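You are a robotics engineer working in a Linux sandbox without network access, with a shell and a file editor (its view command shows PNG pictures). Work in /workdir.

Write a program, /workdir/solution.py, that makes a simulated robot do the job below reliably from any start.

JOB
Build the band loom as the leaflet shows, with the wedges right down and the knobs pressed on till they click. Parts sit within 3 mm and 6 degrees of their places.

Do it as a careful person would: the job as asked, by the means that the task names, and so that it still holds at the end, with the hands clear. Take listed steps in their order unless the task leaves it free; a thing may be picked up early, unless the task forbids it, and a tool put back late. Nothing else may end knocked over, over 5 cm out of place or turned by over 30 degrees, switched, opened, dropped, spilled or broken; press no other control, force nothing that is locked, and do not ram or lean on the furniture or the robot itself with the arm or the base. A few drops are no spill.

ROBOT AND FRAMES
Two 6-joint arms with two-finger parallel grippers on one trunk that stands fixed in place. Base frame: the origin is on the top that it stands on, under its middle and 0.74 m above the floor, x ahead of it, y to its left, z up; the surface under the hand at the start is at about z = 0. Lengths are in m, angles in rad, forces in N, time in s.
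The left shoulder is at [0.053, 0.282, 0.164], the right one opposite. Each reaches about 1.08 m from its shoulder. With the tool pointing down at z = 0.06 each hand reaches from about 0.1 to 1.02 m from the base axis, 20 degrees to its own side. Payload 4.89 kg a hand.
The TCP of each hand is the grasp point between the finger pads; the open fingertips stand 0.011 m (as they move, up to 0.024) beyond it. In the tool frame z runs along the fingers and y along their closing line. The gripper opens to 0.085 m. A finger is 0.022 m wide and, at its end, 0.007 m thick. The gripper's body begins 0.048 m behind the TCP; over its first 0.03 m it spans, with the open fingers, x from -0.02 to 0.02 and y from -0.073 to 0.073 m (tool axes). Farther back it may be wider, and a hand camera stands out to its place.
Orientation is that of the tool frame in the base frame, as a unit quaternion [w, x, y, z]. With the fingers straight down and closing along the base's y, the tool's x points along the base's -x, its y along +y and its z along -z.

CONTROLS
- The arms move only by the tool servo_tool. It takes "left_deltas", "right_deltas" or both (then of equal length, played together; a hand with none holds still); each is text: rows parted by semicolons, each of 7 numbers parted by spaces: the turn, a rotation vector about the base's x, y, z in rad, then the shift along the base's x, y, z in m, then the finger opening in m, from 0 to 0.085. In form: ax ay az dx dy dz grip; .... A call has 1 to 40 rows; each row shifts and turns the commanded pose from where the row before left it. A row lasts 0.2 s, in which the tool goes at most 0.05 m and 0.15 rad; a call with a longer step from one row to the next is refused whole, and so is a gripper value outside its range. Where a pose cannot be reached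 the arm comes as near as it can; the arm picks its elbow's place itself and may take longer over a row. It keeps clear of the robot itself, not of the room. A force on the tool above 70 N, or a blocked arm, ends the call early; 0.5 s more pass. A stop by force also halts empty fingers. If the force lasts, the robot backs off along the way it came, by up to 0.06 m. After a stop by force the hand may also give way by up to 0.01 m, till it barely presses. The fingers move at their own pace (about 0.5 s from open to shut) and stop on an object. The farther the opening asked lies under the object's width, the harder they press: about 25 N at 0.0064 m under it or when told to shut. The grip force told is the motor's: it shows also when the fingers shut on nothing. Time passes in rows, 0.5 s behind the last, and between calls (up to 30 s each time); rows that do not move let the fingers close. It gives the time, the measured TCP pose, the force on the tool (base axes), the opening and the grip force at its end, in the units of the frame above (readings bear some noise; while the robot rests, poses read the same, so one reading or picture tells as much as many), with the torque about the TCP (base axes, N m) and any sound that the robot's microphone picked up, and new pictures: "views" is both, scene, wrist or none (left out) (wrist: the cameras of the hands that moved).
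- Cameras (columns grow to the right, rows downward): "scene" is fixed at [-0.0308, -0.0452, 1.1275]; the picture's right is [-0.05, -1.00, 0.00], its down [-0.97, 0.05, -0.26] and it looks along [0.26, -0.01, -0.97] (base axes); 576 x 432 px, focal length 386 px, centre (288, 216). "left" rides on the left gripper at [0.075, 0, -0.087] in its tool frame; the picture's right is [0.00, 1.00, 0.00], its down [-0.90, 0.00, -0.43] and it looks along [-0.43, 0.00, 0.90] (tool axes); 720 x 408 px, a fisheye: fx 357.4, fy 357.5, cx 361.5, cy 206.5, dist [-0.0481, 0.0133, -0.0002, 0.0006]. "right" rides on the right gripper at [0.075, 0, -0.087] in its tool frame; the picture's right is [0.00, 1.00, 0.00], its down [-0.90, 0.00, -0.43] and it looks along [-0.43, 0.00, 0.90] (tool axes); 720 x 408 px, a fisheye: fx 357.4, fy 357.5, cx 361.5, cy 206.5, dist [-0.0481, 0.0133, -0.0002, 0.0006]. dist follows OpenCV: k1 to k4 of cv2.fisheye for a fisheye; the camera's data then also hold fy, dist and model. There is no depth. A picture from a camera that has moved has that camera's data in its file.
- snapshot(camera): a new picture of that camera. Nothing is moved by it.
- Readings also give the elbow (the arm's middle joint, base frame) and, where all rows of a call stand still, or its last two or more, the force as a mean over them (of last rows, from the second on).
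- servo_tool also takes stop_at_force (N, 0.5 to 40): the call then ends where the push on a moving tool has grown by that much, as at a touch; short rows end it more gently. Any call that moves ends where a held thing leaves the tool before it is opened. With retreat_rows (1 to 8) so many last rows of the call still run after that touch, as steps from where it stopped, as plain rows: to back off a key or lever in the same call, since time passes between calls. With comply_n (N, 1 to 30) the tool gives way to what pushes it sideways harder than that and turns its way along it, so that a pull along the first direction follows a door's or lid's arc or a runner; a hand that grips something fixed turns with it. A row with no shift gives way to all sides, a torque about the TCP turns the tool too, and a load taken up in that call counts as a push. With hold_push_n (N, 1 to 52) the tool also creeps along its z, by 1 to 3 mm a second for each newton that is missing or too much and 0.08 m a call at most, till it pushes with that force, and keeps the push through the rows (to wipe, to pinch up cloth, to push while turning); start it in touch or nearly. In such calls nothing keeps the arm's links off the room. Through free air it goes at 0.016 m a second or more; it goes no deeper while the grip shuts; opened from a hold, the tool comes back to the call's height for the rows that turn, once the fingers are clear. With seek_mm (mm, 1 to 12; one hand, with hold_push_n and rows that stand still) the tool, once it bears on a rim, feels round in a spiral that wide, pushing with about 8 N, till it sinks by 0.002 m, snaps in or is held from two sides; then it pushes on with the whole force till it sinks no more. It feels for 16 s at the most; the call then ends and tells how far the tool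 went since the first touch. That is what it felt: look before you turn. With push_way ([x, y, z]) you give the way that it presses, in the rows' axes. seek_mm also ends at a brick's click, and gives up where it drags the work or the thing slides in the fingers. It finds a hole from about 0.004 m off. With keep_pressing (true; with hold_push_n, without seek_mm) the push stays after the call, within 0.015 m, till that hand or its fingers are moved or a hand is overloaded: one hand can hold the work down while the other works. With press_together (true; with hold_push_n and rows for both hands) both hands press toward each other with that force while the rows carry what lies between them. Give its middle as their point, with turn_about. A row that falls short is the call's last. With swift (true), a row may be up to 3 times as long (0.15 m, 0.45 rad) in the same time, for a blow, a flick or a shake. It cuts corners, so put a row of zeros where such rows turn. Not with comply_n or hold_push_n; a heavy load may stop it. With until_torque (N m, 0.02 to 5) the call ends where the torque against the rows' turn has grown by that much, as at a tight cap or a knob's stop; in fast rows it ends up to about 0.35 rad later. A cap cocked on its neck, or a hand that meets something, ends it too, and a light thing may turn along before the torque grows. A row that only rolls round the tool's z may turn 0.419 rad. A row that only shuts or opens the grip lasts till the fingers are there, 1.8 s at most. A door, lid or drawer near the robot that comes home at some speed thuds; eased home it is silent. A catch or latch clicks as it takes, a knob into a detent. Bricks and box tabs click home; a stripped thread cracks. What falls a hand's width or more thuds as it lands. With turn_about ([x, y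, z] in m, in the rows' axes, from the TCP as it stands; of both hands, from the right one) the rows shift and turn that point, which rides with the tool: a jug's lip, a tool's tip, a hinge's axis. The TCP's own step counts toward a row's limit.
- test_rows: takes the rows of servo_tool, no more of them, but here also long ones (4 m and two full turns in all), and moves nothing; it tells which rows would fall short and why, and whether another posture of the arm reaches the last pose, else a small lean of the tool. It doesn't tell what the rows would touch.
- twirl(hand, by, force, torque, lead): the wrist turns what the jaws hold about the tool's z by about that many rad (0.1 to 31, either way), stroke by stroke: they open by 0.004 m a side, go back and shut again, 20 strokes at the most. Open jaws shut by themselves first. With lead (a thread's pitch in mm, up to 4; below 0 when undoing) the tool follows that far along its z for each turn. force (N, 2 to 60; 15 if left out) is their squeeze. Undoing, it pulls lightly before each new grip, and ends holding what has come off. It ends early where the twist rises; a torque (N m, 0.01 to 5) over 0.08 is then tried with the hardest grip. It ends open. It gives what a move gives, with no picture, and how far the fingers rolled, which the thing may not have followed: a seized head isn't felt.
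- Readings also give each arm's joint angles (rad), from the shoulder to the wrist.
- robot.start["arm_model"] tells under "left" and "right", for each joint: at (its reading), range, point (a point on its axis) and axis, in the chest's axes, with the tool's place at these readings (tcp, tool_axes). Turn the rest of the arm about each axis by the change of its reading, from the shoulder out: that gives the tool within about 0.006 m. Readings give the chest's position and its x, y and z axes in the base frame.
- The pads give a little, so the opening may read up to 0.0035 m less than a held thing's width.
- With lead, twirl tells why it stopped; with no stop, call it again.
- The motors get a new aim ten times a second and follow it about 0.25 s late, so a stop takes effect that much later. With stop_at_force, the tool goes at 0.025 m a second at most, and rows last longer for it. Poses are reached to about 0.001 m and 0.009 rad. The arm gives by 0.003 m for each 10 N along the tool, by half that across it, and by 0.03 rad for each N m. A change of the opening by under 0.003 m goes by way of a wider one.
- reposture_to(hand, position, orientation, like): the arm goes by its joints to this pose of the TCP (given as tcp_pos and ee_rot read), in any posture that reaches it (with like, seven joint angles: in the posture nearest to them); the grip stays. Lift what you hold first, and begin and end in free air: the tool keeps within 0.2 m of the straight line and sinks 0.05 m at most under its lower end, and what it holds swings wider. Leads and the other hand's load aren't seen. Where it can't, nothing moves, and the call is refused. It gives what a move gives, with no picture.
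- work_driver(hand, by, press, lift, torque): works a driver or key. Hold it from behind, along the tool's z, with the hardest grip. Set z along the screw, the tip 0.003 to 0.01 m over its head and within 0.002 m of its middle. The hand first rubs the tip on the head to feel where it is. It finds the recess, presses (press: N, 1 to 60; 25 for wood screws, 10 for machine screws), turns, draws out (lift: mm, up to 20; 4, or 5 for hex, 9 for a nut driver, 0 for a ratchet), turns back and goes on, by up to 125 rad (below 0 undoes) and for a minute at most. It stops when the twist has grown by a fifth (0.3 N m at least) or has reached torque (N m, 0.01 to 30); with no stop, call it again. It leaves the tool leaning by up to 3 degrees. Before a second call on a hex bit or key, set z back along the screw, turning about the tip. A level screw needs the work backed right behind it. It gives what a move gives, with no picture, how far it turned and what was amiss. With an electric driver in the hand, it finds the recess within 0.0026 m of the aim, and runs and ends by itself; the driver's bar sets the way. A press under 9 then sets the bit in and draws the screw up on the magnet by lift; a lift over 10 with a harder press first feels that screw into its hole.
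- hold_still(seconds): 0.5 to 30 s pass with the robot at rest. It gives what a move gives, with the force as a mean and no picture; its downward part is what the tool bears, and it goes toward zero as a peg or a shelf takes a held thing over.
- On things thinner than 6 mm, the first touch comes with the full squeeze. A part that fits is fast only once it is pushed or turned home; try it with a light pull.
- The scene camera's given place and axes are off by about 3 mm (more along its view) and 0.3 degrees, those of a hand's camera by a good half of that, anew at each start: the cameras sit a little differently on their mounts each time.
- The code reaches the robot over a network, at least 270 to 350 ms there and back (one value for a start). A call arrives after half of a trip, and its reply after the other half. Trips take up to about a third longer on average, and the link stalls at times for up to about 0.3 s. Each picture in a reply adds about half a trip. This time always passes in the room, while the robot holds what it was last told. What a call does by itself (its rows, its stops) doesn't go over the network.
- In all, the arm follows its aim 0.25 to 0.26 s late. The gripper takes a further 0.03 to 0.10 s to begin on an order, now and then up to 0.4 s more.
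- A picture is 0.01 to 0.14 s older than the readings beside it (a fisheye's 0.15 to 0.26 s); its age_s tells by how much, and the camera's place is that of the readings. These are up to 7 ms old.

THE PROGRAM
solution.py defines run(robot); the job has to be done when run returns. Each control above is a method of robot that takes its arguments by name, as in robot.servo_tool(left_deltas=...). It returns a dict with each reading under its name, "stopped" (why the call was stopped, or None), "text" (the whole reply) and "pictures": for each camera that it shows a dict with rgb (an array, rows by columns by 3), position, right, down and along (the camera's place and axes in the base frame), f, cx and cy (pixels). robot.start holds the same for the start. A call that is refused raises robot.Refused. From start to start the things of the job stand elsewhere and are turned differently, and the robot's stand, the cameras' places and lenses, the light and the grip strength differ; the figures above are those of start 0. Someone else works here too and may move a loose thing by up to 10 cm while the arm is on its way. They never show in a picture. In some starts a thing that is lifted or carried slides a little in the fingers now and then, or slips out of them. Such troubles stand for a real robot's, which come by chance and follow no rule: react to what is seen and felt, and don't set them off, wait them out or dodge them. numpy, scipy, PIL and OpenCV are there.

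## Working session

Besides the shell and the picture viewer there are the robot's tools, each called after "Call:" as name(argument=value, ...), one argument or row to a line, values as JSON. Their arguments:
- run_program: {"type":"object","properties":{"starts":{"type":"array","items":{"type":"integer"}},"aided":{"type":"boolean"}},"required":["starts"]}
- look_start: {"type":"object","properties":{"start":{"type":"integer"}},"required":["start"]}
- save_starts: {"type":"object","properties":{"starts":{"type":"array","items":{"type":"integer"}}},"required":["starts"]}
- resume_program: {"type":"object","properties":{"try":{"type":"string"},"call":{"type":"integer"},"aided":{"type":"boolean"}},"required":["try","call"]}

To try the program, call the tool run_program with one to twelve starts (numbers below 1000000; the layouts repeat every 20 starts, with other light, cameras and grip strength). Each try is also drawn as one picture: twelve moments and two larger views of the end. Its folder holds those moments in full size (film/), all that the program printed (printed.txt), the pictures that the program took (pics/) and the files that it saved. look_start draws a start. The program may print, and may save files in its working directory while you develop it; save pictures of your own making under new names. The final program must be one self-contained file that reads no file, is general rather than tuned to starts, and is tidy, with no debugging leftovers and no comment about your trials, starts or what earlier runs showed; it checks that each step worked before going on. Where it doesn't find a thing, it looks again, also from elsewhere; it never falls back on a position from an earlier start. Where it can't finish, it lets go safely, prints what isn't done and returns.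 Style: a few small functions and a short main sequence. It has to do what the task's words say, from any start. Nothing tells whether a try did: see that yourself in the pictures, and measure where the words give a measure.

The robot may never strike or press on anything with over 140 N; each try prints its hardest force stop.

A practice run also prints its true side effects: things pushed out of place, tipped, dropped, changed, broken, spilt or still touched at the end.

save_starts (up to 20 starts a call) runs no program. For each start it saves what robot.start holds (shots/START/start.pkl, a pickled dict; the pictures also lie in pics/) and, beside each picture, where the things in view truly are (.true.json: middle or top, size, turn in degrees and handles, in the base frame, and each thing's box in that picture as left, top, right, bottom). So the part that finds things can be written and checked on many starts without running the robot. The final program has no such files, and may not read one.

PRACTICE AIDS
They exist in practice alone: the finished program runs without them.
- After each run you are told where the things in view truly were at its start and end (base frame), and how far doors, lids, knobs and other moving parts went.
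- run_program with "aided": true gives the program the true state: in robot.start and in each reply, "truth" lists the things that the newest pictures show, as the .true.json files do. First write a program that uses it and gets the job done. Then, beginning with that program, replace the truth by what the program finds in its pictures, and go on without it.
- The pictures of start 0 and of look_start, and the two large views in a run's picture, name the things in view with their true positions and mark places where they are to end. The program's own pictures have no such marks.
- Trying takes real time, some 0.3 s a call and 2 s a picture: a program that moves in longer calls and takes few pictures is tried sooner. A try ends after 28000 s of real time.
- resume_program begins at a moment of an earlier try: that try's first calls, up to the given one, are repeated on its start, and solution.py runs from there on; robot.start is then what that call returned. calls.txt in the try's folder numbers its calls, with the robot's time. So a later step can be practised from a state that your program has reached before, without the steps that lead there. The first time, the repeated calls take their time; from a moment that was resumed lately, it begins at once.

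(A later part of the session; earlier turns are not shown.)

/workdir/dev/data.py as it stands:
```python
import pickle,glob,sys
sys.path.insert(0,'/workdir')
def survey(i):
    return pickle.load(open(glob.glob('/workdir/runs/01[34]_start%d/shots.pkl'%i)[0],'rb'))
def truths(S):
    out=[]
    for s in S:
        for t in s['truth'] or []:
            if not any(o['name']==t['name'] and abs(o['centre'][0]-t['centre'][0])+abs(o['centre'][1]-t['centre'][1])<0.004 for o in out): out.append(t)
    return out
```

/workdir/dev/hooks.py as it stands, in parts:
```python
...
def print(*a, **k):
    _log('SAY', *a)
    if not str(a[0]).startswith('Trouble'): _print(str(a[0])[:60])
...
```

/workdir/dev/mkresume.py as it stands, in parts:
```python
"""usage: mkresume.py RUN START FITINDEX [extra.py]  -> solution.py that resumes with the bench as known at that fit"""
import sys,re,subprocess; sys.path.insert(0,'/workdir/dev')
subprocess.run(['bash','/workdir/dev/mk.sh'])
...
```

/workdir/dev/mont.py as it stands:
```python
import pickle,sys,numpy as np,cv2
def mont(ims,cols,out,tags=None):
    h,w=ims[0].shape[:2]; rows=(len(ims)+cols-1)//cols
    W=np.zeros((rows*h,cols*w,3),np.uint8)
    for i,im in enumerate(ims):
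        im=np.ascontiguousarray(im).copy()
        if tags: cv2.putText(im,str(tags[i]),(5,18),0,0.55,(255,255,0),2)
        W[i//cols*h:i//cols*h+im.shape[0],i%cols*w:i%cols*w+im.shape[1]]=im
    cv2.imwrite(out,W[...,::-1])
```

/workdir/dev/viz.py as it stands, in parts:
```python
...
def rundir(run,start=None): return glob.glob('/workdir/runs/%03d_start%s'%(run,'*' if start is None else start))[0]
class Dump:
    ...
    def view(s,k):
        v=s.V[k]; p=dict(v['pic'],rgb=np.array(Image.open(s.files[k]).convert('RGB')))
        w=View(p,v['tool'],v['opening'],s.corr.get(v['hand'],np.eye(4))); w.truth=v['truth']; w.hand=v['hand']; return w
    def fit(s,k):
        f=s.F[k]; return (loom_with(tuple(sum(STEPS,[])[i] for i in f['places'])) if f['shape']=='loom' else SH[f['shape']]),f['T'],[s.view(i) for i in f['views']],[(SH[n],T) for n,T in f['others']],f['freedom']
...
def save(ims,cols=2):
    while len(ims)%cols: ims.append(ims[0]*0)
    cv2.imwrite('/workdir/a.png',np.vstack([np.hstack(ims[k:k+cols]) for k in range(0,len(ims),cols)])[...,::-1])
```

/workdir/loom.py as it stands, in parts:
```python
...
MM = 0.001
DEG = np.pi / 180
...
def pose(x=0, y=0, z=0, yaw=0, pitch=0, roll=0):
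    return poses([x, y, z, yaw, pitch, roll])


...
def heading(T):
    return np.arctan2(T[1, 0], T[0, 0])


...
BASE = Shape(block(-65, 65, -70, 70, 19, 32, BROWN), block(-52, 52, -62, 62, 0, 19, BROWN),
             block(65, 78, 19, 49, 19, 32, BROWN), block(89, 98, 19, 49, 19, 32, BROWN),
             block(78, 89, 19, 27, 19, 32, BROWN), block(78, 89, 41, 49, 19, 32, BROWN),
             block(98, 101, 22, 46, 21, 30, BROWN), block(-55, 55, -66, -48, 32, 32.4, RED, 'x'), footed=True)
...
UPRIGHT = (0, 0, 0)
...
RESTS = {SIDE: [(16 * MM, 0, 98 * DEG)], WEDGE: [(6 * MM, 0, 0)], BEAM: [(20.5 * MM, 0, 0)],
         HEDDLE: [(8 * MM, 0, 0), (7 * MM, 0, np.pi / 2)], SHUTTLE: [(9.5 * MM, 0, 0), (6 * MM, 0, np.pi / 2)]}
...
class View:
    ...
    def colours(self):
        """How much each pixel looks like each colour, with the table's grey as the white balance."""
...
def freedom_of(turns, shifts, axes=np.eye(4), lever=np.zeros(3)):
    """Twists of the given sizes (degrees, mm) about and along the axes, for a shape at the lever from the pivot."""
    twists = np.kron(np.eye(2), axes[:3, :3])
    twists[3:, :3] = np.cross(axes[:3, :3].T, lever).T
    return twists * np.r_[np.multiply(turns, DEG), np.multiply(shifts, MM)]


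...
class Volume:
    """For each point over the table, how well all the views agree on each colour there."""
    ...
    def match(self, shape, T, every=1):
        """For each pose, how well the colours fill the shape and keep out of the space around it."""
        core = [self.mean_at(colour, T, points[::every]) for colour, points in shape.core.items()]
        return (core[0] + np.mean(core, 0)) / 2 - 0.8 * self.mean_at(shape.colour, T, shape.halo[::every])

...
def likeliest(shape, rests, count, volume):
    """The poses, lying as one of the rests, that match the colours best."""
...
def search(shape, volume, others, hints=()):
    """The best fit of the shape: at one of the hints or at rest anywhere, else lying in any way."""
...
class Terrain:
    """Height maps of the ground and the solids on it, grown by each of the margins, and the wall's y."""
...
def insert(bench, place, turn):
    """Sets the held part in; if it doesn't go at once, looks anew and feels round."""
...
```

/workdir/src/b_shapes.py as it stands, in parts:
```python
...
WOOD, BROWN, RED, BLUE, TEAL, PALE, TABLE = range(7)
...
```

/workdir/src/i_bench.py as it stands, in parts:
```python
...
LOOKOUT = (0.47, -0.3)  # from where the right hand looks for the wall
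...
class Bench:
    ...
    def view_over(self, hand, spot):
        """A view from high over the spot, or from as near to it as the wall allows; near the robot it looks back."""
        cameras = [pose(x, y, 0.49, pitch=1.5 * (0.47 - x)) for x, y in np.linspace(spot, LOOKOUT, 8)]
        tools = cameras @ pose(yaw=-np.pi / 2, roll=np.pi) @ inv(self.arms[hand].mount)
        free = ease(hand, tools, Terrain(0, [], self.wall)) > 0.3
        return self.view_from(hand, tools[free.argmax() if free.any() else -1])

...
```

```bash
cd /workdir; export OMP_NUM_THREADS=1; python3 - <<'E'
import sys; sys.path.insert(0,'/workdir/dev'); from sub import *
sub('src/i_bench.py',"""        cameras = [pose(x, y, 0.49, pitch=1.5 * (0.47 - x)) for x, y in np.linspace(spot, LOOKOUT, 8)]
""","""        cameras = [pose(x, y, 0.49, yaw, 1.5 * (0.47 - x))
                   for x, y in np.linspace(spot, LOOKOUT, 8) for yaw in (0, 0.25, -0.25)]
""")
sub('src/i_bench.py',"Terrain(0, [], self.wall)) > 0.3","Terrain(0, [], self.wall)) > 0.1")
E
bash dev/build.sh; cat src/c_view.py src/d_fit.py src/e_search.py; cat runs/025_start85/log.txt | head -40
```

```text
# ---------------------------------------------------------------- pictures

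# Hue, its spread (degrees) and the least strength of WOOD, BROWN, RED, BLUE, TEAL and PALE.
HUES = [(-60, 17, 0.09), (-38, 12, 0.08), (-8, 17, 0.3), (142, 20, 0.13), (182, 18, 0.3), (-80, 17, 0.05)]


def sample(image, pixels):
    """The image at any array of (column, row) places; zero outside it."""
    flat = pixels.reshape(-1, 2).astype(np.float32)
    padded = np.pad(flat, ((0, -len(flat) % 1000 + 1000), (0, 0))).reshape(-1, 1000, 2)
    values = cv2.remap(image, padded, None, cv2.INTER_LINEAR)
    return values.reshape(padded.size // 2, -1)[:len(flat)].reshape(pixels.shape[:-1] + image.shape[2:])


def ramp(value, middle, half_width=None):
    return np.clip(0.5 + (value - middle) / (2 * half_width if half_width else middle), 0, 1)


def camera_pose(picture):
    T = np.eye(4)
    T[:3] = np.column_stack([picture[key] for key in ('right', 'down', 'along', 'position')])
    return T


class View:
    """A hand camera's picture, with where the camera and the fingers were."""

    def __init__(self, picture, tool, opening, correction):
        self.picture, self.tool, self.opening = picture, tool, opening
        self.fingers = np.array([slabs_of(box + np.array([[-1], [1]]) * MM) for box in hand_boxes(opening)])
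        self.camera = camera_pose(picture) @ correction
        self.image = cv2.GaussianBlur(np.log(picture['rgb'].astype(np.float32) + 25), (0, 0), 0.6)

    def project(self, points):
        lens = self.picture
        camera = self.camera.astype(points.dtype)
        x, y, z = np.moveaxis((points - camera[:3, 3]) @ camera[:3, :3], -1, 0)
        radius = np.hypot(x, y) + 1e-9
        angle = np.arctan2(radius, z)
        scale = angle * np.polyval(np.r_[lens['dist'][::-1], 1].astype(points.dtype), angle ** 2) / radius
        return np.stack([lens['cx'] + lens['f'] * x * scale, lens['cy'] + lens['fy'] * y * scale], -1)

    def frames(self, pixels, border=3):
        """Whether the pixels lie in the picture and in the lens's circle."""
        size = np.array(self.image.shape[1::-1])
        within = ((pixels > border) & (pixels < size - 1 - border)).all(-1)
        return within & (norm(pixels - size / 2, axis=-1) < size[0] / 2 - border)

    def sees(self, points, things):
        """Whether the points are in view and hidden neither by the fingers nor by the things."""
        clear = self.frames(self.project(points))
        near = [(T, shape.slabs) for shape, T in things if norm(T[:2, 3] - points[0, :2]) < 0.3]
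        for T, slabs in [(self.tool, self.fingers)] + near:
            local = apply(inv(T), np.vstack([points[clear], self.camera[:3, 3]])) @ OCTAGON
            clear[clear] = ~crossed(local[:-1], local[-1], slabs)
        return clear

    @cached_property
    def open_pixels(self):
        """1 where the picture shows something other than the fingers."""
        grid = np.dstack(np.meshgrid(*map(np.arange, self.image.shape[1::-1])))
        mask = self.frames(grid).astype(np.float32)
        for box in hand_boxes(self.opening):
            outline = self.project(apply(self.tool, lattice(box[0] - 2 * MM, box[1] + 2 * MM, 10 * MM)))
            cv2.fillConvexPoly(mask, cv2.convexHull(outline.astype(np.int32)), 0)
        return mask

    def shows(self, pixels):
        return sample(self.open_pixels, pixels) > 0.99

    @cached_property
    def colours(self):
        """How much each pixel looks like each colour, with the table's grey as the white balance."""
        light = np.log(cv2.GaussianBlur(self.picture['rgb'].astype(np.float32), (0, 0), 0.8) + 10)
        tone = light - light[..., 1:2] * np.float32([1, 0, 1])
        pixels = self.project(lattice((0.12, -0.6, 0), (0.46, 0.6, 0), 5 * MM))
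        table = sample(tone, pixels[self.shows(pixels)])
        table = np.vstack([table, np.zeros(3, np.float32)])
        grey = table[np.argsort(table[:, 0] - table[:, 2])[len(table) // 5]]  # wood is warmer than the table
        for tolerance in (0.1, 0.05):
            grey = np.median(np.vstack([grey, table[norm((table - grey)[:, ::2], axis=1) < tolerance]]), 0)
        red, bright, blue = np.moveaxis(tone - grey, -1, 0)
        hue, strength = np.arctan2(blue, red) / DEG, np.hypot(red, blue)
        layers = [np.exp(-(((hue - middle + 180) % 360 - 180) / spread) ** 4) * ramp(strength, least)
                  for middle, spread, least in HUES]
        neutral = 1 - ramp(strength, 0.08)
        layers[WOOD] = np.maximum(layers[WOOD], 0.7 * layers[BROWN])  # as it looks in the shade
        layers[PALE] = np.maximum(layers[PALE] * ramp(bright, 0, 0.2), neutral * ramp(bright, 0.2, 0.08))
        return np.float32(layers + [neutral * ramp(bright, -1, 0.1) * ramp(-bright, -0.25, 0.05)])


# ---------------------------------------------------------------- fitting a model's edges to pictures

STEP = 0.5  # pixels between the samples across an edge
Fit = namedtuple('Fit', 'pose quality count')


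def visible_edges(shape, T, view, others):
    """Points on the shape's edges that the view can see, and the edges' directions."""
    points = apply(T, shape.edges[:, :3])
    tangents, outward = shape.edges[:, 3:6] @ T[:3, :3].T, shape.edges[:, 6:9] @ T[:3, :3].T
    rays = unit(points - view.camera[:3, 3])
    points += shape.edges[:, 9:] * unit(np.cross(tangents, rays))
    seen = view.sees(points + 0.3 * MM * outward, [(shape, T)] + others)
    seen &= np.abs((rays * tangents).sum(1)) < 0.95
    return points[seen], tangents[seen]


def edge_profiles(shape, T, view, others, reach):
    """For each visible edge point: the pixels that it moves across its edge for a twist of the
    shape, and the picture's contrast along that line, up to reach pixels to either side."""
    points, tangents = visible_edges(shape, T, view, others)
    pixels = view.project(points)
    slopes = (view.project(points[:, None] + 1e-5 * np.eye(3)) - pixels[:, None]) / 1e-5
    along = unit(np.einsum('nk,nkp->np', tangents, slopes))
    across = along[:, ::-1] * [1, -1]
    gain = np.einsum('nkp,np->nk', slopes, across)
    offsets = np.arange(-reach - STEP, reach + 1.5 * STEP, STEP)
    line = pixels[:, None] + offsets[:, None] * across[:, None]
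    values = sum(sample(view.image, line + k * along[:, None]) for k in (-1.5, 0, 1.5)) / 3
    contrast = norm(values[:, 2:] - values[:, :-2], axis=-1) * view.frames(line[:, 1:-1], 1)
    return np.hstack([np.cross(points - T[:3, 3], gain), gain]), contrast


def all_profiles(shape, T, views, others, reach):
    found = [edge_profiles(shape, T, view, others, reach) for view in views]
    return np.vstack([rows for rows, _ in found]), np.vstack([contrast for _, contrast in found])


def nearest_edges(contrast, width):
    """The offset (pixels) and weight of the best edge near the middle of each profile."""
    before, here, after = contrast[:, :-2], contrast[:, 1:-1], contrast[:, 2:]
    offsets = (np.arange(here.shape[1]) - (here.shape[1] - 1) / 2) * STEP
    offsets = offsets + STEP * np.clip((after - before) / np.maximum(4 * here - 2 * before - 2 * after, 1e-6), -1, 1)
    weights = ((here >= before) & (here > after)) * here ** 2 / (here ** 2 + 0.05 ** 2)
    best = np.arange(len(here)), (weights * np.exp(-0.5 * (offsets / width) ** 2)).argmax(1)
    return offsets[best], weights[best]


def solve(rows, offsets, weights, prior, width):
    """Robust least squares: the step that moves the edge points by their offsets and stays near the prior."""
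    step = np.zeros(rows.shape[1])
    for _ in range(4):
        weighted = rows.T * weights / (1 + ((offsets - rows @ step) / width) ** 2) ** 2
        step = np.linalg.solve(weighted @ rows + np.eye(len(step)), weighted @ offsets + prior)
    return step


def rough_fit(shape, T, views, others, freedom):
    """Searches the whole range of the freedom for the place where most edges match."""
    reach = 24
    rows, contrast = all_profiles(shape, T, views, others, reach)
    if len(rows) < 10:
        return np.zeros(freedom.shape[1])
    pick = RANDOM.permutation(len(rows))[:400]
    rows, contrast = rows[pick] @ freedom, contrast[pick]
    strength = contrast / (contrast + 0.08)
    strength = cv2.GaussianBlur(strength, (0, 1), 2.5) - cv2.GaussianBlur(strength, (0, 1), 12)

    def score(steps):
        index = np.clip(np.rint((steps @ rows.T + reach) / STEP).astype(int), 0, strength.shape[1] - 1)
        return strength[np.arange(len(rows)), index].mean(1) - 0.002 * (steps ** 2).sum(1)

    starts = RANDOM.normal(size=(600, freedom.shape[1])) * np.linspace(0, 1.3, 600)[:, None]
    return climb(score, starts[np.argsort(-score(starts))[:10]], 0.4, rounds=7, tries=16)[0]


def quality_of(matched, directions):
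    """The share of matched edge points, with most weight on the level direction in which it is least."""
    share = matched.sum() / (len(matched) + 10)
    turns = np.arange(0, np.pi, np.pi / 12)
    weights = (directions @ [np.cos(turns), np.sin(turns)]) ** 4
    return (share + 2 * ((matched @ weights + 5 * share) / (weights.sum(0) + 5)).min()) / 3


def fit(shape, T, views, others, freedom):
    """The pose near T that matches the views. The columns of freedom are the twists by which it may be off."""
    step = rough_fit(shape, T, views, others, freedom)
    for width in (2.5, 1.5, 1.0):
        rows, contrast = all_profiles(shape, moved(T, freedom @ step), views, others, 5)
        offsets, weights = nearest_edges(contrast, width)
        change = solve(rows @ freedom, offsets, weights / 4, -step, width)
        step = step + change
    matched = weights * np.exp(-0.5 * ((offsets - rows @ freedom @ change) / 0.7) ** 2)
    return Fit(moved(T, freedom @ step), quality_of(matched, unit(rows[:, 3:5])), len(matched))


def freedom_of(turns, shifts, axes=np.eye(4), lever=np.zeros(3)):
    """Twists of the given sizes (degrees, mm) about and along the axes, for a shape at the lever from the pivot."""
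    twists = np.kron(np.eye(2), axes[:3, :3])
    twists[3:, :3] = np.cross(axes[:3, :3].T, lever).T
    return twists * np.r_[np.multiply(turns, DEG), np.multiply(shifts, MM)]


# ---------------------------------------------------------------- finding things anywhere on the table

LOW, HIGH = np.array([0.0, -0.92, -0.005]), np.array([0.64, 0.68, 0.095])  # the space that is searched
GOOD_FIT, FAIR_FIT = 0.38, 0.3
FLAT = (0, 0, 3), (5, 5, 0)  # degrees and mm by which a thing may be off where it was seen or put
LOOSENESS = {WEDGE: ((2, 2, 8), (3, 3, 0))}


class Volume:
    """For each point over the table, how well all the views agree on each colour there."""

    def __init__(self, views, voxel=5 * MM):
        self.views, self.voxel, self.size = views, voxel, np.rint((HIGH - LOW) / voxel).astype(int) + 1
        self.points = (np.indices(self.size).reshape(3, -1).T * voxel + LOW).astype(np.float32)
        total, count = np.zeros((TABLE, len(self.points)), np.float32), np.zeros(len(self.points), np.float32)
        for view in views:
            pixels = view.project(self.points)
            seen = np.flatnonzero(view.shows(pixels))
            total[:, seen] += [sample(np.log(layer + 0.1), pixels[seen]) for layer in view.colours[:TABLE]]
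            count[seen] += 1
        inner = ((self.points > LOW + voxel / 2) & (self.points < HIGH - voxel / 2)).all(1)
        self.values = (np.exp(total / np.maximum(count, 1)) - 0.1) * np.minimum(count / 2, 1) * inner

    def nearest(self, T):
        """The four views that show the place best."""
        points = T[:3, 3] + lattice([-0.03, -0.03, 0], [0.03, 0.03, 0], 0.03)
        return sorted(self.views, key=lambda view: norm(view.camera[:3, 3] - T[:3, 3])
                      - 0.3 * view.shows(view.project(points)).mean())[:4]

    def mean_at(self, colour, T, points):
        scaled = ((T[:, :3] - np.c_[np.zeros((3, 3)), LOW - self.voxel / 2]) / self.voxel).astype(np.float32)
        index = (scaled.reshape(-1, 4) @ np.c_[points, np.ones(len(points))].T.astype(np.float32)).astype(np.int32)
        x, y, z = (np.clip(index[axis::3], 0, self.size[axis] - 1) for axis in range(3))
        return self.values[colour].take((x * self.size[1] + y) * self.size[2] + z).mean(1)

    def erase(self, shape, T):
        """Takes out what a known thing accounts for."""
        corners = apply(T, lattice(shape.low - 5 * MM, shape.high + 5 * MM, 1))
        near = np.flatnonzero(inside(self.points, np.array([[corners.min(0), corners.max(0)]], np.float32)))
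        self.values[:, near[inside(apply(inv(T), self.points[near]), shape.boxes, 4 * MM)]] = 0

    def match(self, shape, T, every=1):
        """For each pose, how well the colours fill the shape and keep out of the space around it."""
        core = [self.mean_at(colour, T, points[::every]) for colour, points in shape.core.items()]
        return (core[0] + np.mean(core, 0)) / 2 - 0.8 * self.mean_at(shape.colour, T, shape.halo[::every])

    def proposals(self, shape, rest, count, tries=12000):
        """Likely poses of the shape: lying as the rest (z, pitch, roll) says or, with none, in any way."""
        numbers = np.c_[np.zeros((tries, 3)), Rotation.random(tries, RANDOM).as_euler('ZYX')]
        free = np.array([1, 1, 0, 1, 0, 0] if rest else [1] * 6)
        if rest:
            numbers[:, free == 0] = rest
        anchors = apply(poses(numbers), RANDOM.choice(shape.core[shape.colour], tries)[:, None])[:, 0]
        weights = self.values[shape.colour].astype(float) ** 4 + 1e-12
        if rest:
            weights *= np.abs(self.points[:, 2] - min(np.percentile(anchors[:, 2], 80), 0.08)) < self.voxel
        cells = self.points[RANDOM.choice(len(weights), tries, p=weights / weights.sum())]
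        numbers[:, :3] += (cells - anchors) * free[:3]
        starts = distinct(numbers[np.argsort(-self.match(shape, poses(numbers), 3))], shape, 20 * MM, 30)
        spread = np.array([8 * MM, 8 * MM, 6 * MM, 0.15, 0.2, 0.3]) * free
        best = climb(lambda rows: self.match(shape, poses(rows)), starts, spread, 8, 16 if rest else 40)
        return poses(distinct(best, shape, 10 * MM, count))


def distinct(numbers, shape, apart, count):
    """The first rows of poses that put the shape in different places."""
    marks = apply(poses(numbers[:2000]), np.array([shape.low, shape.high]))
    kept, left = [], np.ones(len(marks), bool)
    while left.any() and len(kept) < count:
        kept.append(left.argmax())
        left &= norm(marks - marks[kept[-1]], axis=-1).max(1) > apart
    return numbers[kept]


def best_fit(shape, candidates, volume, others, freedom):
    """Fits each candidate to the nearest views; gives the one that matches best in edges and colour."""
    fits = [fit(shape, T, volume.nearest(T), others, freedom) for T in candidates]
    match = volume.match(shape, np.array([found.pose for found in fits]))
    best = np.argmax(match + [2 * found.quality for found in fits])
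    return fits[best]._replace(quality=fits[best].quality * ramp(match[best], 0.15, 0.1))


def likeliest(shape, rests, count, volume):
    """The poses, lying as one of the rests, that match the colours best."""
    candidates = np.concatenate([volume.proposals(shape, rest, count) for rest in rests])
    match = volume.match(shape, candidates)
    order = np.argsort(-match)[:count]
    candidates = candidates[order[match[order] >= match.max() - 0.2]]
    if shape is BEAM:  # only its edges tell which end has the stub
        return np.concatenate(candidates[:, None] @ HALF_TURNS)
    return candidates


def search(shape, volume, others, hints=()):
    """The best fit of the shape: at one of the hints or at rest anywhere, else lying in any way."""
    rests, freedom = STANDS.get(shape, [UPRIGHT]) + RESTS.get(shape, []), freedom_of(*LOOSENESS.get(shape, FLAT))
    untried, fits = copy.copy(volume), []
    untried.values = volume.values.copy()
    for extra in hints, (), ():
        candidates = likeliest(shape, rests, 5, untried)
        fits.append(best_fit(shape, [*extra, *candidates], volume, others, freedom))
        if fits[-1].quality > GOOD_FIT + 0.1:
            return fits[-1]
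        for T in candidates:
            untried.erase(shape, T)
    if shape in STANDS:
        tumbled = best_fit(shape, likeliest(shape, [None], 8, volume), volume, others, freedom_of([5] * 3, [3] * 3))
        fits.append(tumbled._replace(quality=tumbled.quality - 0.05))
    return max(fits, key=lambda found: found.quality)


def calibrate(T, views):
    """Corrects where each hand's camera sits, from views (by hand) of the base at about T.
    Gives the base's pose and the corrections."""
    base_freedom, camera_freedom = freedom_of(*FLAT), freedom_of([0.2] * 3, [2] * 3)
    system = []
    for index, seen in enumerate(views.values()):
        for view in seen:
            alone = fit(BASE, T, [view], [], freedom_of([0.5, 0.5, 1], [4, 4, 3]))
            if alone.quality < FAIR_FIT:
                continue
            rows, contrast = edge_profiles(BASE, alone.pose, view, [], 3)
            offsets, weights = nearest_edges(contrast, 1.0)
            turn, arm = view.camera[:3, :3], T[:3, 3] - view.camera[:3, 3]
            carried = np.block([[turn, np.zeros((3, 3))], [np.cross(turn.T, arm).T, turn]])
            columns = np.zeros((len(rows), 18))
            columns[:, :6] = rows @ base_freedom
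            columns[:, 6 + 6 * index:12 + 6 * index] = -rows @ carried @ camera_freedom
            system.append(np.c_[columns, offsets + rows @ twist_between(T, alone.pose), weights / 4])
    if len(system) < 4:
        raise Trouble('the base was not seen well enough to set the cameras')
    system = np.vstack(system)
    step = np.zeros(18)
    for width in (20, 3, 1):
        step += solve(system[:, :18], system[:, 18] - system[:, :18] @ step, system[:, 19], -step, width)
    corrections = [moved(np.eye(4), camera_freedom @ step[6 + 6 * index:12 + 6 * index]) for index in range(2)]
    return moved(T, base_freedom @ step[:6]), dict(zip(views, corrections))



[4] wall -0.640
[25] wall -0.632
[25]   search base q0.10 n1488 at 216 -40 0 err 33 2 0
[38] SAY Trouble: the base was not seen well enough to set the cameras.
[40]       ! None ['right hand out of reach, approached as far as the arm can: row 7 (row 7: joint 6 at its end (1 is at the shoul']
[40] SAY Trouble: the right arm fell short.
[42]       ! None ['right hand out of reach, approached as far as the arm can: row 4 (row 4: joint 6 at its end (1 is at the shoul']
[42] SAY Trouble: the right arm fell short.
[44]       ! None ['right hand out of reach, approached as far as the arm can: row 4 (row 4: joint 6 at its end (1 is at the shoul']
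[44] SAY Trouble: the right arm fell short.
[45] SAY Not done: side not in place, side not in place, wedge not in place, wedge not in place, wedge not in place, wedge not in place, beam not in place, beam not in place, knob not in place, knob not in place, heddle not in place, shuttle not in place.
[45] END t=155 cpu=16
```

```bash
cd /workdir; export OMP_NUM_THREADS=1; cat dev/viz.py; cat > /tmp/s85.py <<'E'
import sys; sys.path.insert(0,'/workdir/dev')
from viz import *
import re
d=rundir(25,85); D=Dump(d); D.corr={}
V=[D.view(k) for k,v in enumerate(D.V) if v['call']<=38][1:]
high=[v for v in V if v.camera[2,3]>0.48]
print([ (t['centre'],t.get('turn')) for t in high[0].truth if t['name']=='loom base'], len(high), len(V))
vol=Volume(high,8*MM)
for k in range(4):
    c=likeliest(BASE,[UPRIGHT]+RESTS.get(BASE,[]),5,vol); print([(np.round(T[:2,3]*1000), round(heading(T)/DEG)) for T in c], vol.match(BASE,c).round(2))
    f=search(BASE,vol,[]); print(f.quality,f.pose[:3,3],heading(f.pose)/DEG)
    print([round(fit(BASE,f.pose,[v],[],freedom_of([0.5,0.5,1],[4,4,3])).quality,2) for v in V])
E
python3 /tmp/s85.py
```

```text
import sys,pickle,glob; sys.path[:0]=['/workdir','/workdir/dev']
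from loom import *
from mont import mont
from data import *
import loom
def truth_pose(t):
    n=t['name']; c=np.array(t['centre']); y=t['yaw']*DEG
    M={'loom base':(BASE,0),'loom side':(SIDE,90),'loom wedge':(WEDGE,90),'loom beam':(BEAM,90),'beam knob':(KNOB,0),'heddle':(HEDDLE,0),'stick shuttle':(SHUTTLE,0),'wedge holder':(RACK,90),'beam holder':(CRADLE,90)}
    if n not in M: return None
    s,o=M[n]; y+=o*DEG
    if s is BEAM and np.cos(y)>0: y+=np.pi
    if s is RACK and np.cos(y)<0: y+=np.pi
    T=pose(*c,y,pitch=np.pi/2 if s is KNOB else 0)@pose(*-s.middle)
    if s in (BASE,SIDE,RACK,CRADLE): T[2,3]=0
    return s,T
def view_of(s,corr=np.eye(4)): return View(s['pic'],s['T'],s.get('width',0.085),corr)
def draw(view,things,which=None,zoom=2,crop=None):
    im=cv2.resize(view.picture['rgb'],None,fx=zoom,fy=zoom,interpolation=cv2.INTER_CUBIC); allp=[]
    for k,(s,T) in enumerate(things):
        if which is not None and k not in which: continue
        P,_=visible_edges(s,T,view,things[:k]+things[k+1:])
        px=(view.project(P)+0.5)*zoom-0.5; allp.append(px)
        for p in px: cv2.circle(im,(int(p[0]*8),int(p[1]*8)),6,(0,255,0),-1,cv2.LINE_AA,3)
    if crop and allp and len(np.vstack(allp)):
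        a=np.vstack(allp); c=(a.min(0)+a.max(0))/2; w,h=crop
        x=int(np.clip(c[0]-w/2,0,im.shape[1]-w)); y=int(np.clip(c[1]-h/2,0,im.shape[0]-h)); im=im[y:y+h,x:x+w]
    elif crop: im=im[:crop[1],:crop[0]]
    return im
NAME={id(getattr(loom,n)):n for n in 'BASE SIDE WEDGE BEAM KNOB HEDDLE SHUTTLE RACK CRADLE'.split()}
def load(run):
    S=pickle.load(open(glob.glob('/workdir/runs/%03d_*'%run)[0]+'/shots.pkl','rb'))
    for s in S:
        if 'T' not in s:
            s['T']=np.eye(4); s['T'][:3,:3]=s['R']; s['T'][:3,3]=s['p']
    return S
import json,os
from PIL import Image
def rundir(run,start=None): return glob.glob('/workdir/runs/%03d_start%s'%(run,'*' if start is None else start))[0]
class Dump:
    def __init__(s,d):
        s.d=d; D=pickle.load(open(d+'/dump.pkl','rb')); s.V=D['views']; s.F=D['fits']
        s.files=[f for f in sorted(glob.glob(d+'/pics/*.png'),key=lambda f:int(os.path.basename(f).split('_')[0])) if not os.path.basename(f).startswith('000')]
        s.corr={}
        for f in s.F:
            for k,c in zip(f['views'],f['cams']): s.corr[s.V[k]['hand']]=inv(camera_pose(s.V[k]['pic']))@c
    def view(s,k):
        v=s.V[k]; p=dict(v['pic'],rgb=np.array(Image.open(s.files[k]).convert('RGB')))
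        w=View(p,v['tool'],v['opening'],s.corr.get(v['hand'],np.eye(4))); w.truth=v['truth']; w.hand=v['hand']; return w
    def fit(s,k):
        f=s.F[k]; return (loom_with(tuple(sum(STEPS,[])[i] for i in f['places'])) if f['shape']=='loom' else SH[f['shape']]),f['T'],[s.view(i) for i in f['views']],[(SH[n],T) for n,T in f['others']],f['freedom']
    def show(s,k,T=None,zoom=2,crop=(700,500)):
        sh,T0,V,O,fr=s.fit(k); T=s.F[k]['result'][0] if T is None else T
        return [draw(v,[(sh,T)]+O,[0],zoom,crop) for v in V]
SH={n:s for s,n in NAMES.items()}
def save(ims,cols=2):
    while len(ims)%cols: ims.append(ims[0]*0)
    cv2.imwrite('/workdir/a.png',np.vstack([np.hstack(ims[k:k+cols]) for k in range(0,len(ims),cols)])[...,::-1])
[([0.183, -0.042, 0.016], None)] 9 15
[(array([223., -36.]), 13), (array([201., -42.]), -2), (array([229., -34.]), 7), (array([210., -42.]), 4), (array([215., -42.]), -5)] [0.49 0.48 0.48 0.47 0.47]
0.5602836494937014 [ 0.1824556  -0.04378825  0.        ] 6.638659990991603
[np.float64(0.64), np.float64(0.71), np.float64(0.03), np.float64(0.64), np.float64(0.66), np.float64(0.52), np.float64(0.54), np.float64(0.51), np.float64(0.59), np.float64(0.53), np.float64(0.54), np.float64(0.59), np.float64(0.61), np.float64(0.68), np.float64(0.65)]
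[(array([207., -43.]), -1), (array([224., -36.]), 13), (array([206., -39.]), 11), (array([210., -42.]), 4), (array([217., -40.]), -7)] [0.49 0.49 0.47 0.47 0.47]
0.17574985229976425 [ 0.20605794 -0.04128351  0.        ] 6.386326077889516
[np.float64(0.1), np.float64(0.22), np.float64(0.02), np.float64(0.23), np.float64(0.33), np.float64(0.27), np.float64(0.16), np.float64(0.31), np.float64(0.16), np.float64(0.24), np.float64(0.18), np.float64(0.23), np.float64(0.19), np.float64(0.24), np.float64(0.22)]
[(array([224., -37.]), 13), (array([219., -38.]), 18), (array([208., -40.]), 6), (array([217., -41.]), -7), (array([206., -42.]), 12)] [0.49 0.48 0.47 0.47 0.46]
0.5533388242481876 [ 0.18267364 -0.04375139  0.        ] 6.4520323477314605
[np.float64(0.64), np.float64(0.71), np.float64(0.03), np.float64(0.64), np.float64(0.66), np.float64(0.52), np.float64(0.54), np.float64(0.52), np.float64(0.59), np.float64(0.53), np.float64(0.54), np.float64(0.58), np.float64(0.61), np.float64(0.68), np.float64(0.65)]
[(array([224., -37.]), 13), (array([208., -43.]), -1), (array([200., -39.]), 2), (array([230., -37.]), 7), (array([208., -40.]), 7)] [0.49 0.48 0.48 0.48 0.47]
0.29722152688940273 [ 0.19258053 -0.04260567  0.        ] 6.409413055079867
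[np.float64(0.6), np.float64(0.7), np.float64(0.0), np.float64(0.64), np.float64(0.65), np.float64(0.48), np.float64(0.34), np.float64(0.47), np.float64(0.58), np.float64(0.28), np.float64(0.54), np.float64(0.58), np.float64(0.61), np.float64(0.34), np.float64(0.39)]
```

```bash
cd /workdir; export OMP_NUM_THREADS=1; cat >> /tmp/s85.py <<'E'
ims=[]
for v in [high[k] for k in (0,1,3,4)]+V[-2:]:
    print(v.camera[:3,3].round(2))
    ims+= [cv2.resize(v.picture['rgb'],None,fx=.8,fy=.8), cv2.resize((np.dstack([v.colours[RED],v.colours[WOOD],v.colours[TABLE]])*255).astype(np.uint8),None,fx=.8,fy=.8)]
save(ims[:8],2)
E
sed -i 's/for k in range(4):/for k in range(0):/' /tmp/s85.py; rm -f a.png; python3 /tmp/s85.py; sed -n 1,200p src/b_shapes.py
```

```text
[([0.183, -0.042, 0.016], None)] 9 15
[ 0.47 -0.5   0.49]
[ 0.35 -0.5   0.49]
[ 0.33 -0.22  0.49]
[ 0.47 -0.08  0.49]
[ 0.14 -0.18  0.22]
[ 0.35 -0.03  0.24]
# ---------------------------------------------------------------- models of the parts

WOOD, BROWN, RED, BLUE, TEAL, PALE, TABLE = range(7)
OCTAGON = np.array([[1, 0, 0], [0, 1, 0], [0, 0, 1], [0, 0.707, 0.707], [0, 0.707, -0.707]]).T


def block(x0, x1, y0, y1, z0, z1, colour=WOOD, mirror='xy'):
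    """A box (mm) together with its mirror images."""
    xs = {(x0, x1), (-x1, -x0)} if 'x' in mirror else {(x0, x1)}
    ys = {(y0, y1), (-y1, -y0)} if 'y' in mirror else {(y0, y1)}
    return [(np.array([x, y, (z0, z1)]).T * MM, colour, False) for x in sorted(xs) for y in sorted(ys)]


def rod(x0, x1, radius, colour=WOOD, z=0):
    """A cylinder (mm) along x."""
    return [(np.array([[x0, -radius, z - radius], [x1, radius, z + radius]]) * MM, colour, True)]


def slabs_of(box, is_round=False):
    """A box's, or the cylinder's in it, extent along the axes of OCTAGON."""
    half = (box[1] - box[0]) / 2
    reach = np.r_[half[0], [0.94 * half[1]] * 4] if is_round else half @ np.abs(OCTAGON)
    return box.mean(0) @ OCTAGON + np.outer([-1, 1], reach)


def box_edges(box, solid):
    """Rows of point, direction, outward normal and radius along those edges that are true corners."""
    for along, a, b in itertools.product(range(3), (0, 1), (0, 1)):
        u, v, tangent = np.eye(3)[[(along + 1) % 3, (along + 2) % 3, along]]
        length = (box[1] - box[0]) @ tangent
        count = int(np.ceil(length / (4 * MM))) if length > 2 * MM else 0
        start = box[0] * tangent + box[a] * u + box[b] * v
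        points = start + np.outer((np.arange(count) + 0.5) / max(count, 1) * length, tangent)
        around = np.array([u + v, u - v, -u + v, -u - v])
        filled = inside(points[:, None] + 0.1 * MM * around, solid)
        for point, quadrants in zip(points, filled):
            if quadrants.sum() % 2:
                yield [*point, *tangent, *unit(-(quadrants @ around)), 0]


def rod_edges(box):
    """The same for a cylinder: its rims, and its outlines as points on the axis with a radius."""
    radius, z = box[1, 1], box[:, 2].mean()
    for x in np.arange(box[0, 0] + 2 * MM, box[1, 0], 4 * MM):
        yield from ([x, 0, z, 1, 0, 0, 0, 0, 0, side * radius] for side in (-1, 1))
    for end, turn in itertools.product((0, 1), np.arange(0, 2 * np.pi, 2 * MM / radius)):
        c, s = np.cos(turn), np.sin(turn)
        yield [box[end, 0], radius * c, z + radius * s, 0, -s, c, 2 * end - 1, c, s, 0]


class Shape:
    """A part's model: edges to fit, boxes that hide things, and points in and around it."""

    def __init__(self, *pieces, taper=None, footed=False, edges=None):
        self.pieces = pieces = sum(pieces, [])
        self.boxes = np.array([box for box, _, _ in pieces])
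        self.slabs = np.array([slabs_of(box, is_round) for box, _, is_round in pieces])
        edges = edges or [rod_edges(box) if is_round else box_edges(box, self.boxes) for box, _, is_round in pieces]
        self.edges = np.unique(np.round([row for rows in edges for row in rows], 6), axis=0)
        if footed:
            self.edges = self.edges[self.edges[:, 2] > 0]  # shadow blurs the edges on the table
        if taper:
            self.edges[:, 0] *= np.interp(self.edges[:, 2] / MM, *taper)
        self.low, self.high = self.boxes[:, 0].min(0), self.boxes[:, 1].max(0)
        self.middle = (self.low + self.high) / 2
        self.outline = lattice(self.low, self.high, 16 * MM)
        self.outline = self.outline[np.isclose(self.outline[:, 2, None], [self.low[2], self.high[2]]).any(1)]
        self.colour, self.core = pieces[0][1], {}
        for box, colour, is_round in pieces:
            half = (box[1] - box[0]) / 2
            inset = np.minimum(half, 2 * MM + is_round * half * [0, 0.2, 0.2])
            points = lattice(box[0] + inset, box[1] - inset, 4 * MM)
            self.core[colour] = np.vstack([self.core.get(colour, np.empty((0, 3))), points])
        self.core = {colour: RANDOM.permutation(points)[:90] for colour, points in self.core.items()
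                     if colour is not None}
        around = RANDOM.uniform(self.low - 12 * MM, self.high + 12 * MM, (4000, 3))
        self.halo = around[inside(around, self.boxes, 12 * MM) & ~inside(around, self.boxes, 5 * MM)][:160]


def joined(firm, shaky=()):
    """One shape made of parts (shape and pose) that stand square to each other. Only the firm ones give edges."""
    pieces = [(np.sort(apply(T, box), 0), *rest) for shape, T in [*firm, *shaky] for box, *rest in shape.pieces]
    edges = []
    for shape, T in firm:
        points, tangents, outward, radii = np.hsplit(shape.edges, [3, 6, 9])
        edges.append(np.c_[apply(T, points), tangents @ T[:3, :3].T, outward @ T[:3, :3].T, radii])
    return Shape(pieces, edges=edges)


BASE = Shape(block(-65, 65, -70, 70, 19, 32, BROWN), block(-52, 52, -62, 62, 0, 19, BROWN),
             block(65, 78, 19, 49, 19, 32, BROWN), block(89, 98, 19, 49, 19, 32, BROWN),
             block(78, 89, 19, 27, 19, 32, BROWN), block(78, 89, 41, 49, 19, 32, BROWN),
             block(98, 101, 22, 46, 21, 30, BROWN), block(-55, 55, -66, -48, 32, 32.4, RED, 'x'), footed=True)
SIDE = Shape(block(-112, 112, -16, 16, 0, 8), block(-112, 112, -7, 7, 8, 17),
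             block(-18, 18, -7, 7, 17, 33.5), block(50, 112, -7, 7, 17, 33.5),
             block(-112, 112, -7, 7, 33.5, 40), block(4.5, 58.5, -7, 7, 40, 66),
             block(58.5, 65.5, -7, 7, 40, 48), block(65.5, 85.25, -7, 7, 40, 66),
             block(85.25, 98.75, -7, 7, 40, 46), block(98.75, 112, -7, 7, 40, 66), footed=True)
WEDGE = Shape(block(-6, 6, -4, 4, 0, 22, RED), block(-9, 9, -4, 4, 22, 78, RED),
              taper=([21.9, 22, 78], [1, 0.97, 1.22]))
BEAM = Shape(rod(-50.5, 50.5, 11.6, PALE), rod(-64, -50.5, 11.3), rod(50.5, 64, 11.3), rod(-85.5, -64, 6),
             rod(64, 85.5, 6), rod(85.5, 101, 5, None))
KNOB = Shape(rod(-8, 8, 19, BLUE), rod(-8, 8, 6, BLUE))
HEDDLE = Shape(block(51.5, 63.5, -7, 7, 0, 84), block(-51.5, 51.5, -6, 6, 70, 84),
               block(-51.5, 51.5, -5, 5, 0, 12.5), block(63.5, 86, -4, 4, 0, 30),
               block(-51.5, 51.5, -1, 1, 12.5, 70, None))
SHUTTLE = Shape(rod(-59.5, 59.5, 6.5, TEAL, 6.5), rod(-59.5, 59.5, 6.5, TEAL, 20.1),
                block(-59.5, 59.5, -6.4, 6.4, 6.5, 20.1, TEAL), block(59.5, 85, -3, 3, 0.8, 25.8, BROWN))
RACK = Shape(block(-95, 95, -52.5, -22.5, 0, 28, WOOD, 'x'), block(65.5, 79.5, -22.5, 52.5, 0, 28, WOOD, 'x'),
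             footed=True)
CRADLE = Shape(block(65.5, 79.5, -70, 70, 0, 25), block(-65.5, 65.5, 21, 33, 0, 7), footed=True)
RACK_PARTS = ([(WEDGE, pose(x * MM, -37.5 * MM, 6 * MM)) for x in (-75, -25, 25, 75)]
              + [(RACK, pose()), (HEDDLE, pose(0, 32.5 * MM, 8 * MM))])
FULL_RACK = joined(RACK_PARTS)
NAMES = {BASE: 'base', SIDE: 'side', WEDGE: 'wedge', BEAM: 'beam', KNOB: 'knob', HEDDLE: 'heddle',
         SHUTTLE: 'shuttle', RACK: 'wedge rack', CRADLE: 'beam cradle'}

# Ways to lie, as z, pitch and roll: those in which a part may be put on the table, and further ones.
UPRIGHT = (0, 0, 0)
STANDS = {SIDE: [UPRIGHT], WEDGE: [(4 * MM, 0, np.pi / 2)], BEAM: [(11 * MM, 0, 0)],
          KNOB: [(8 * MM, np.pi / 2, 0), (19 * MM, 0, 0)], HEDDLE: [UPRIGHT], SHUTTLE: [UPRIGHT]}
RESTS = {SIDE: [(16 * MM, 0, 98 * DEG)], WEDGE: [(6 * MM, 0, 0)], BEAM: [(20.5 * MM, 0, 0)],
         HEDDLE: [(8 * MM, 0, 0), (7 * MM, 0, np.pi / 2)], SHUTTLE: [(9.5 * MM, 0, 0), (6 * MM, 0, np.pi / 2)]}


def finger_tip(opening):
    """How far the fingertips stand beyond the TCP."""
    return np.interp(opening, [0.02, 0.04, 0.06, 0.085], [0.0242, 0.0225, 0.0189, 0.0111])


def hand_boxes(opening):
    """The gripper in the tool frame: fingers, links and body."""
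    half, tip = opening / 2 / MM, finger_tip(opening) / MM
    pieces = (block(-11, 11, half, half + 7, tip - 38, tip) + block(-11, 11, half, half + 13, tip - 40, tip - 7)
              + block(-15, 15, half, half + 32, tip - 60, tip - 42) + block(-20, 20, -70, 70, -88, tip - 62))
    return np.array([box for box, _, _ in pieces])


@lru_cache
def hand_hull(opening):
    """Points on the whole hand with its camera."""
    rear = block(60, 99, -25, 25, -118, -86, mirror='') + block(-55, 40, -20, 20, -124, -86, mirror='')
    boxes = [box for box, _, _ in rear + block(-38, 38, -38, 38, -170, -100)]
    return np.vstack([lattice(*box, 13 * MM if box[1, 2] > -0.02 else 25 * MM) for box in hand_boxes(opening)]
                     + [lattice(*box, 40 * MM) for box in boxes])
```

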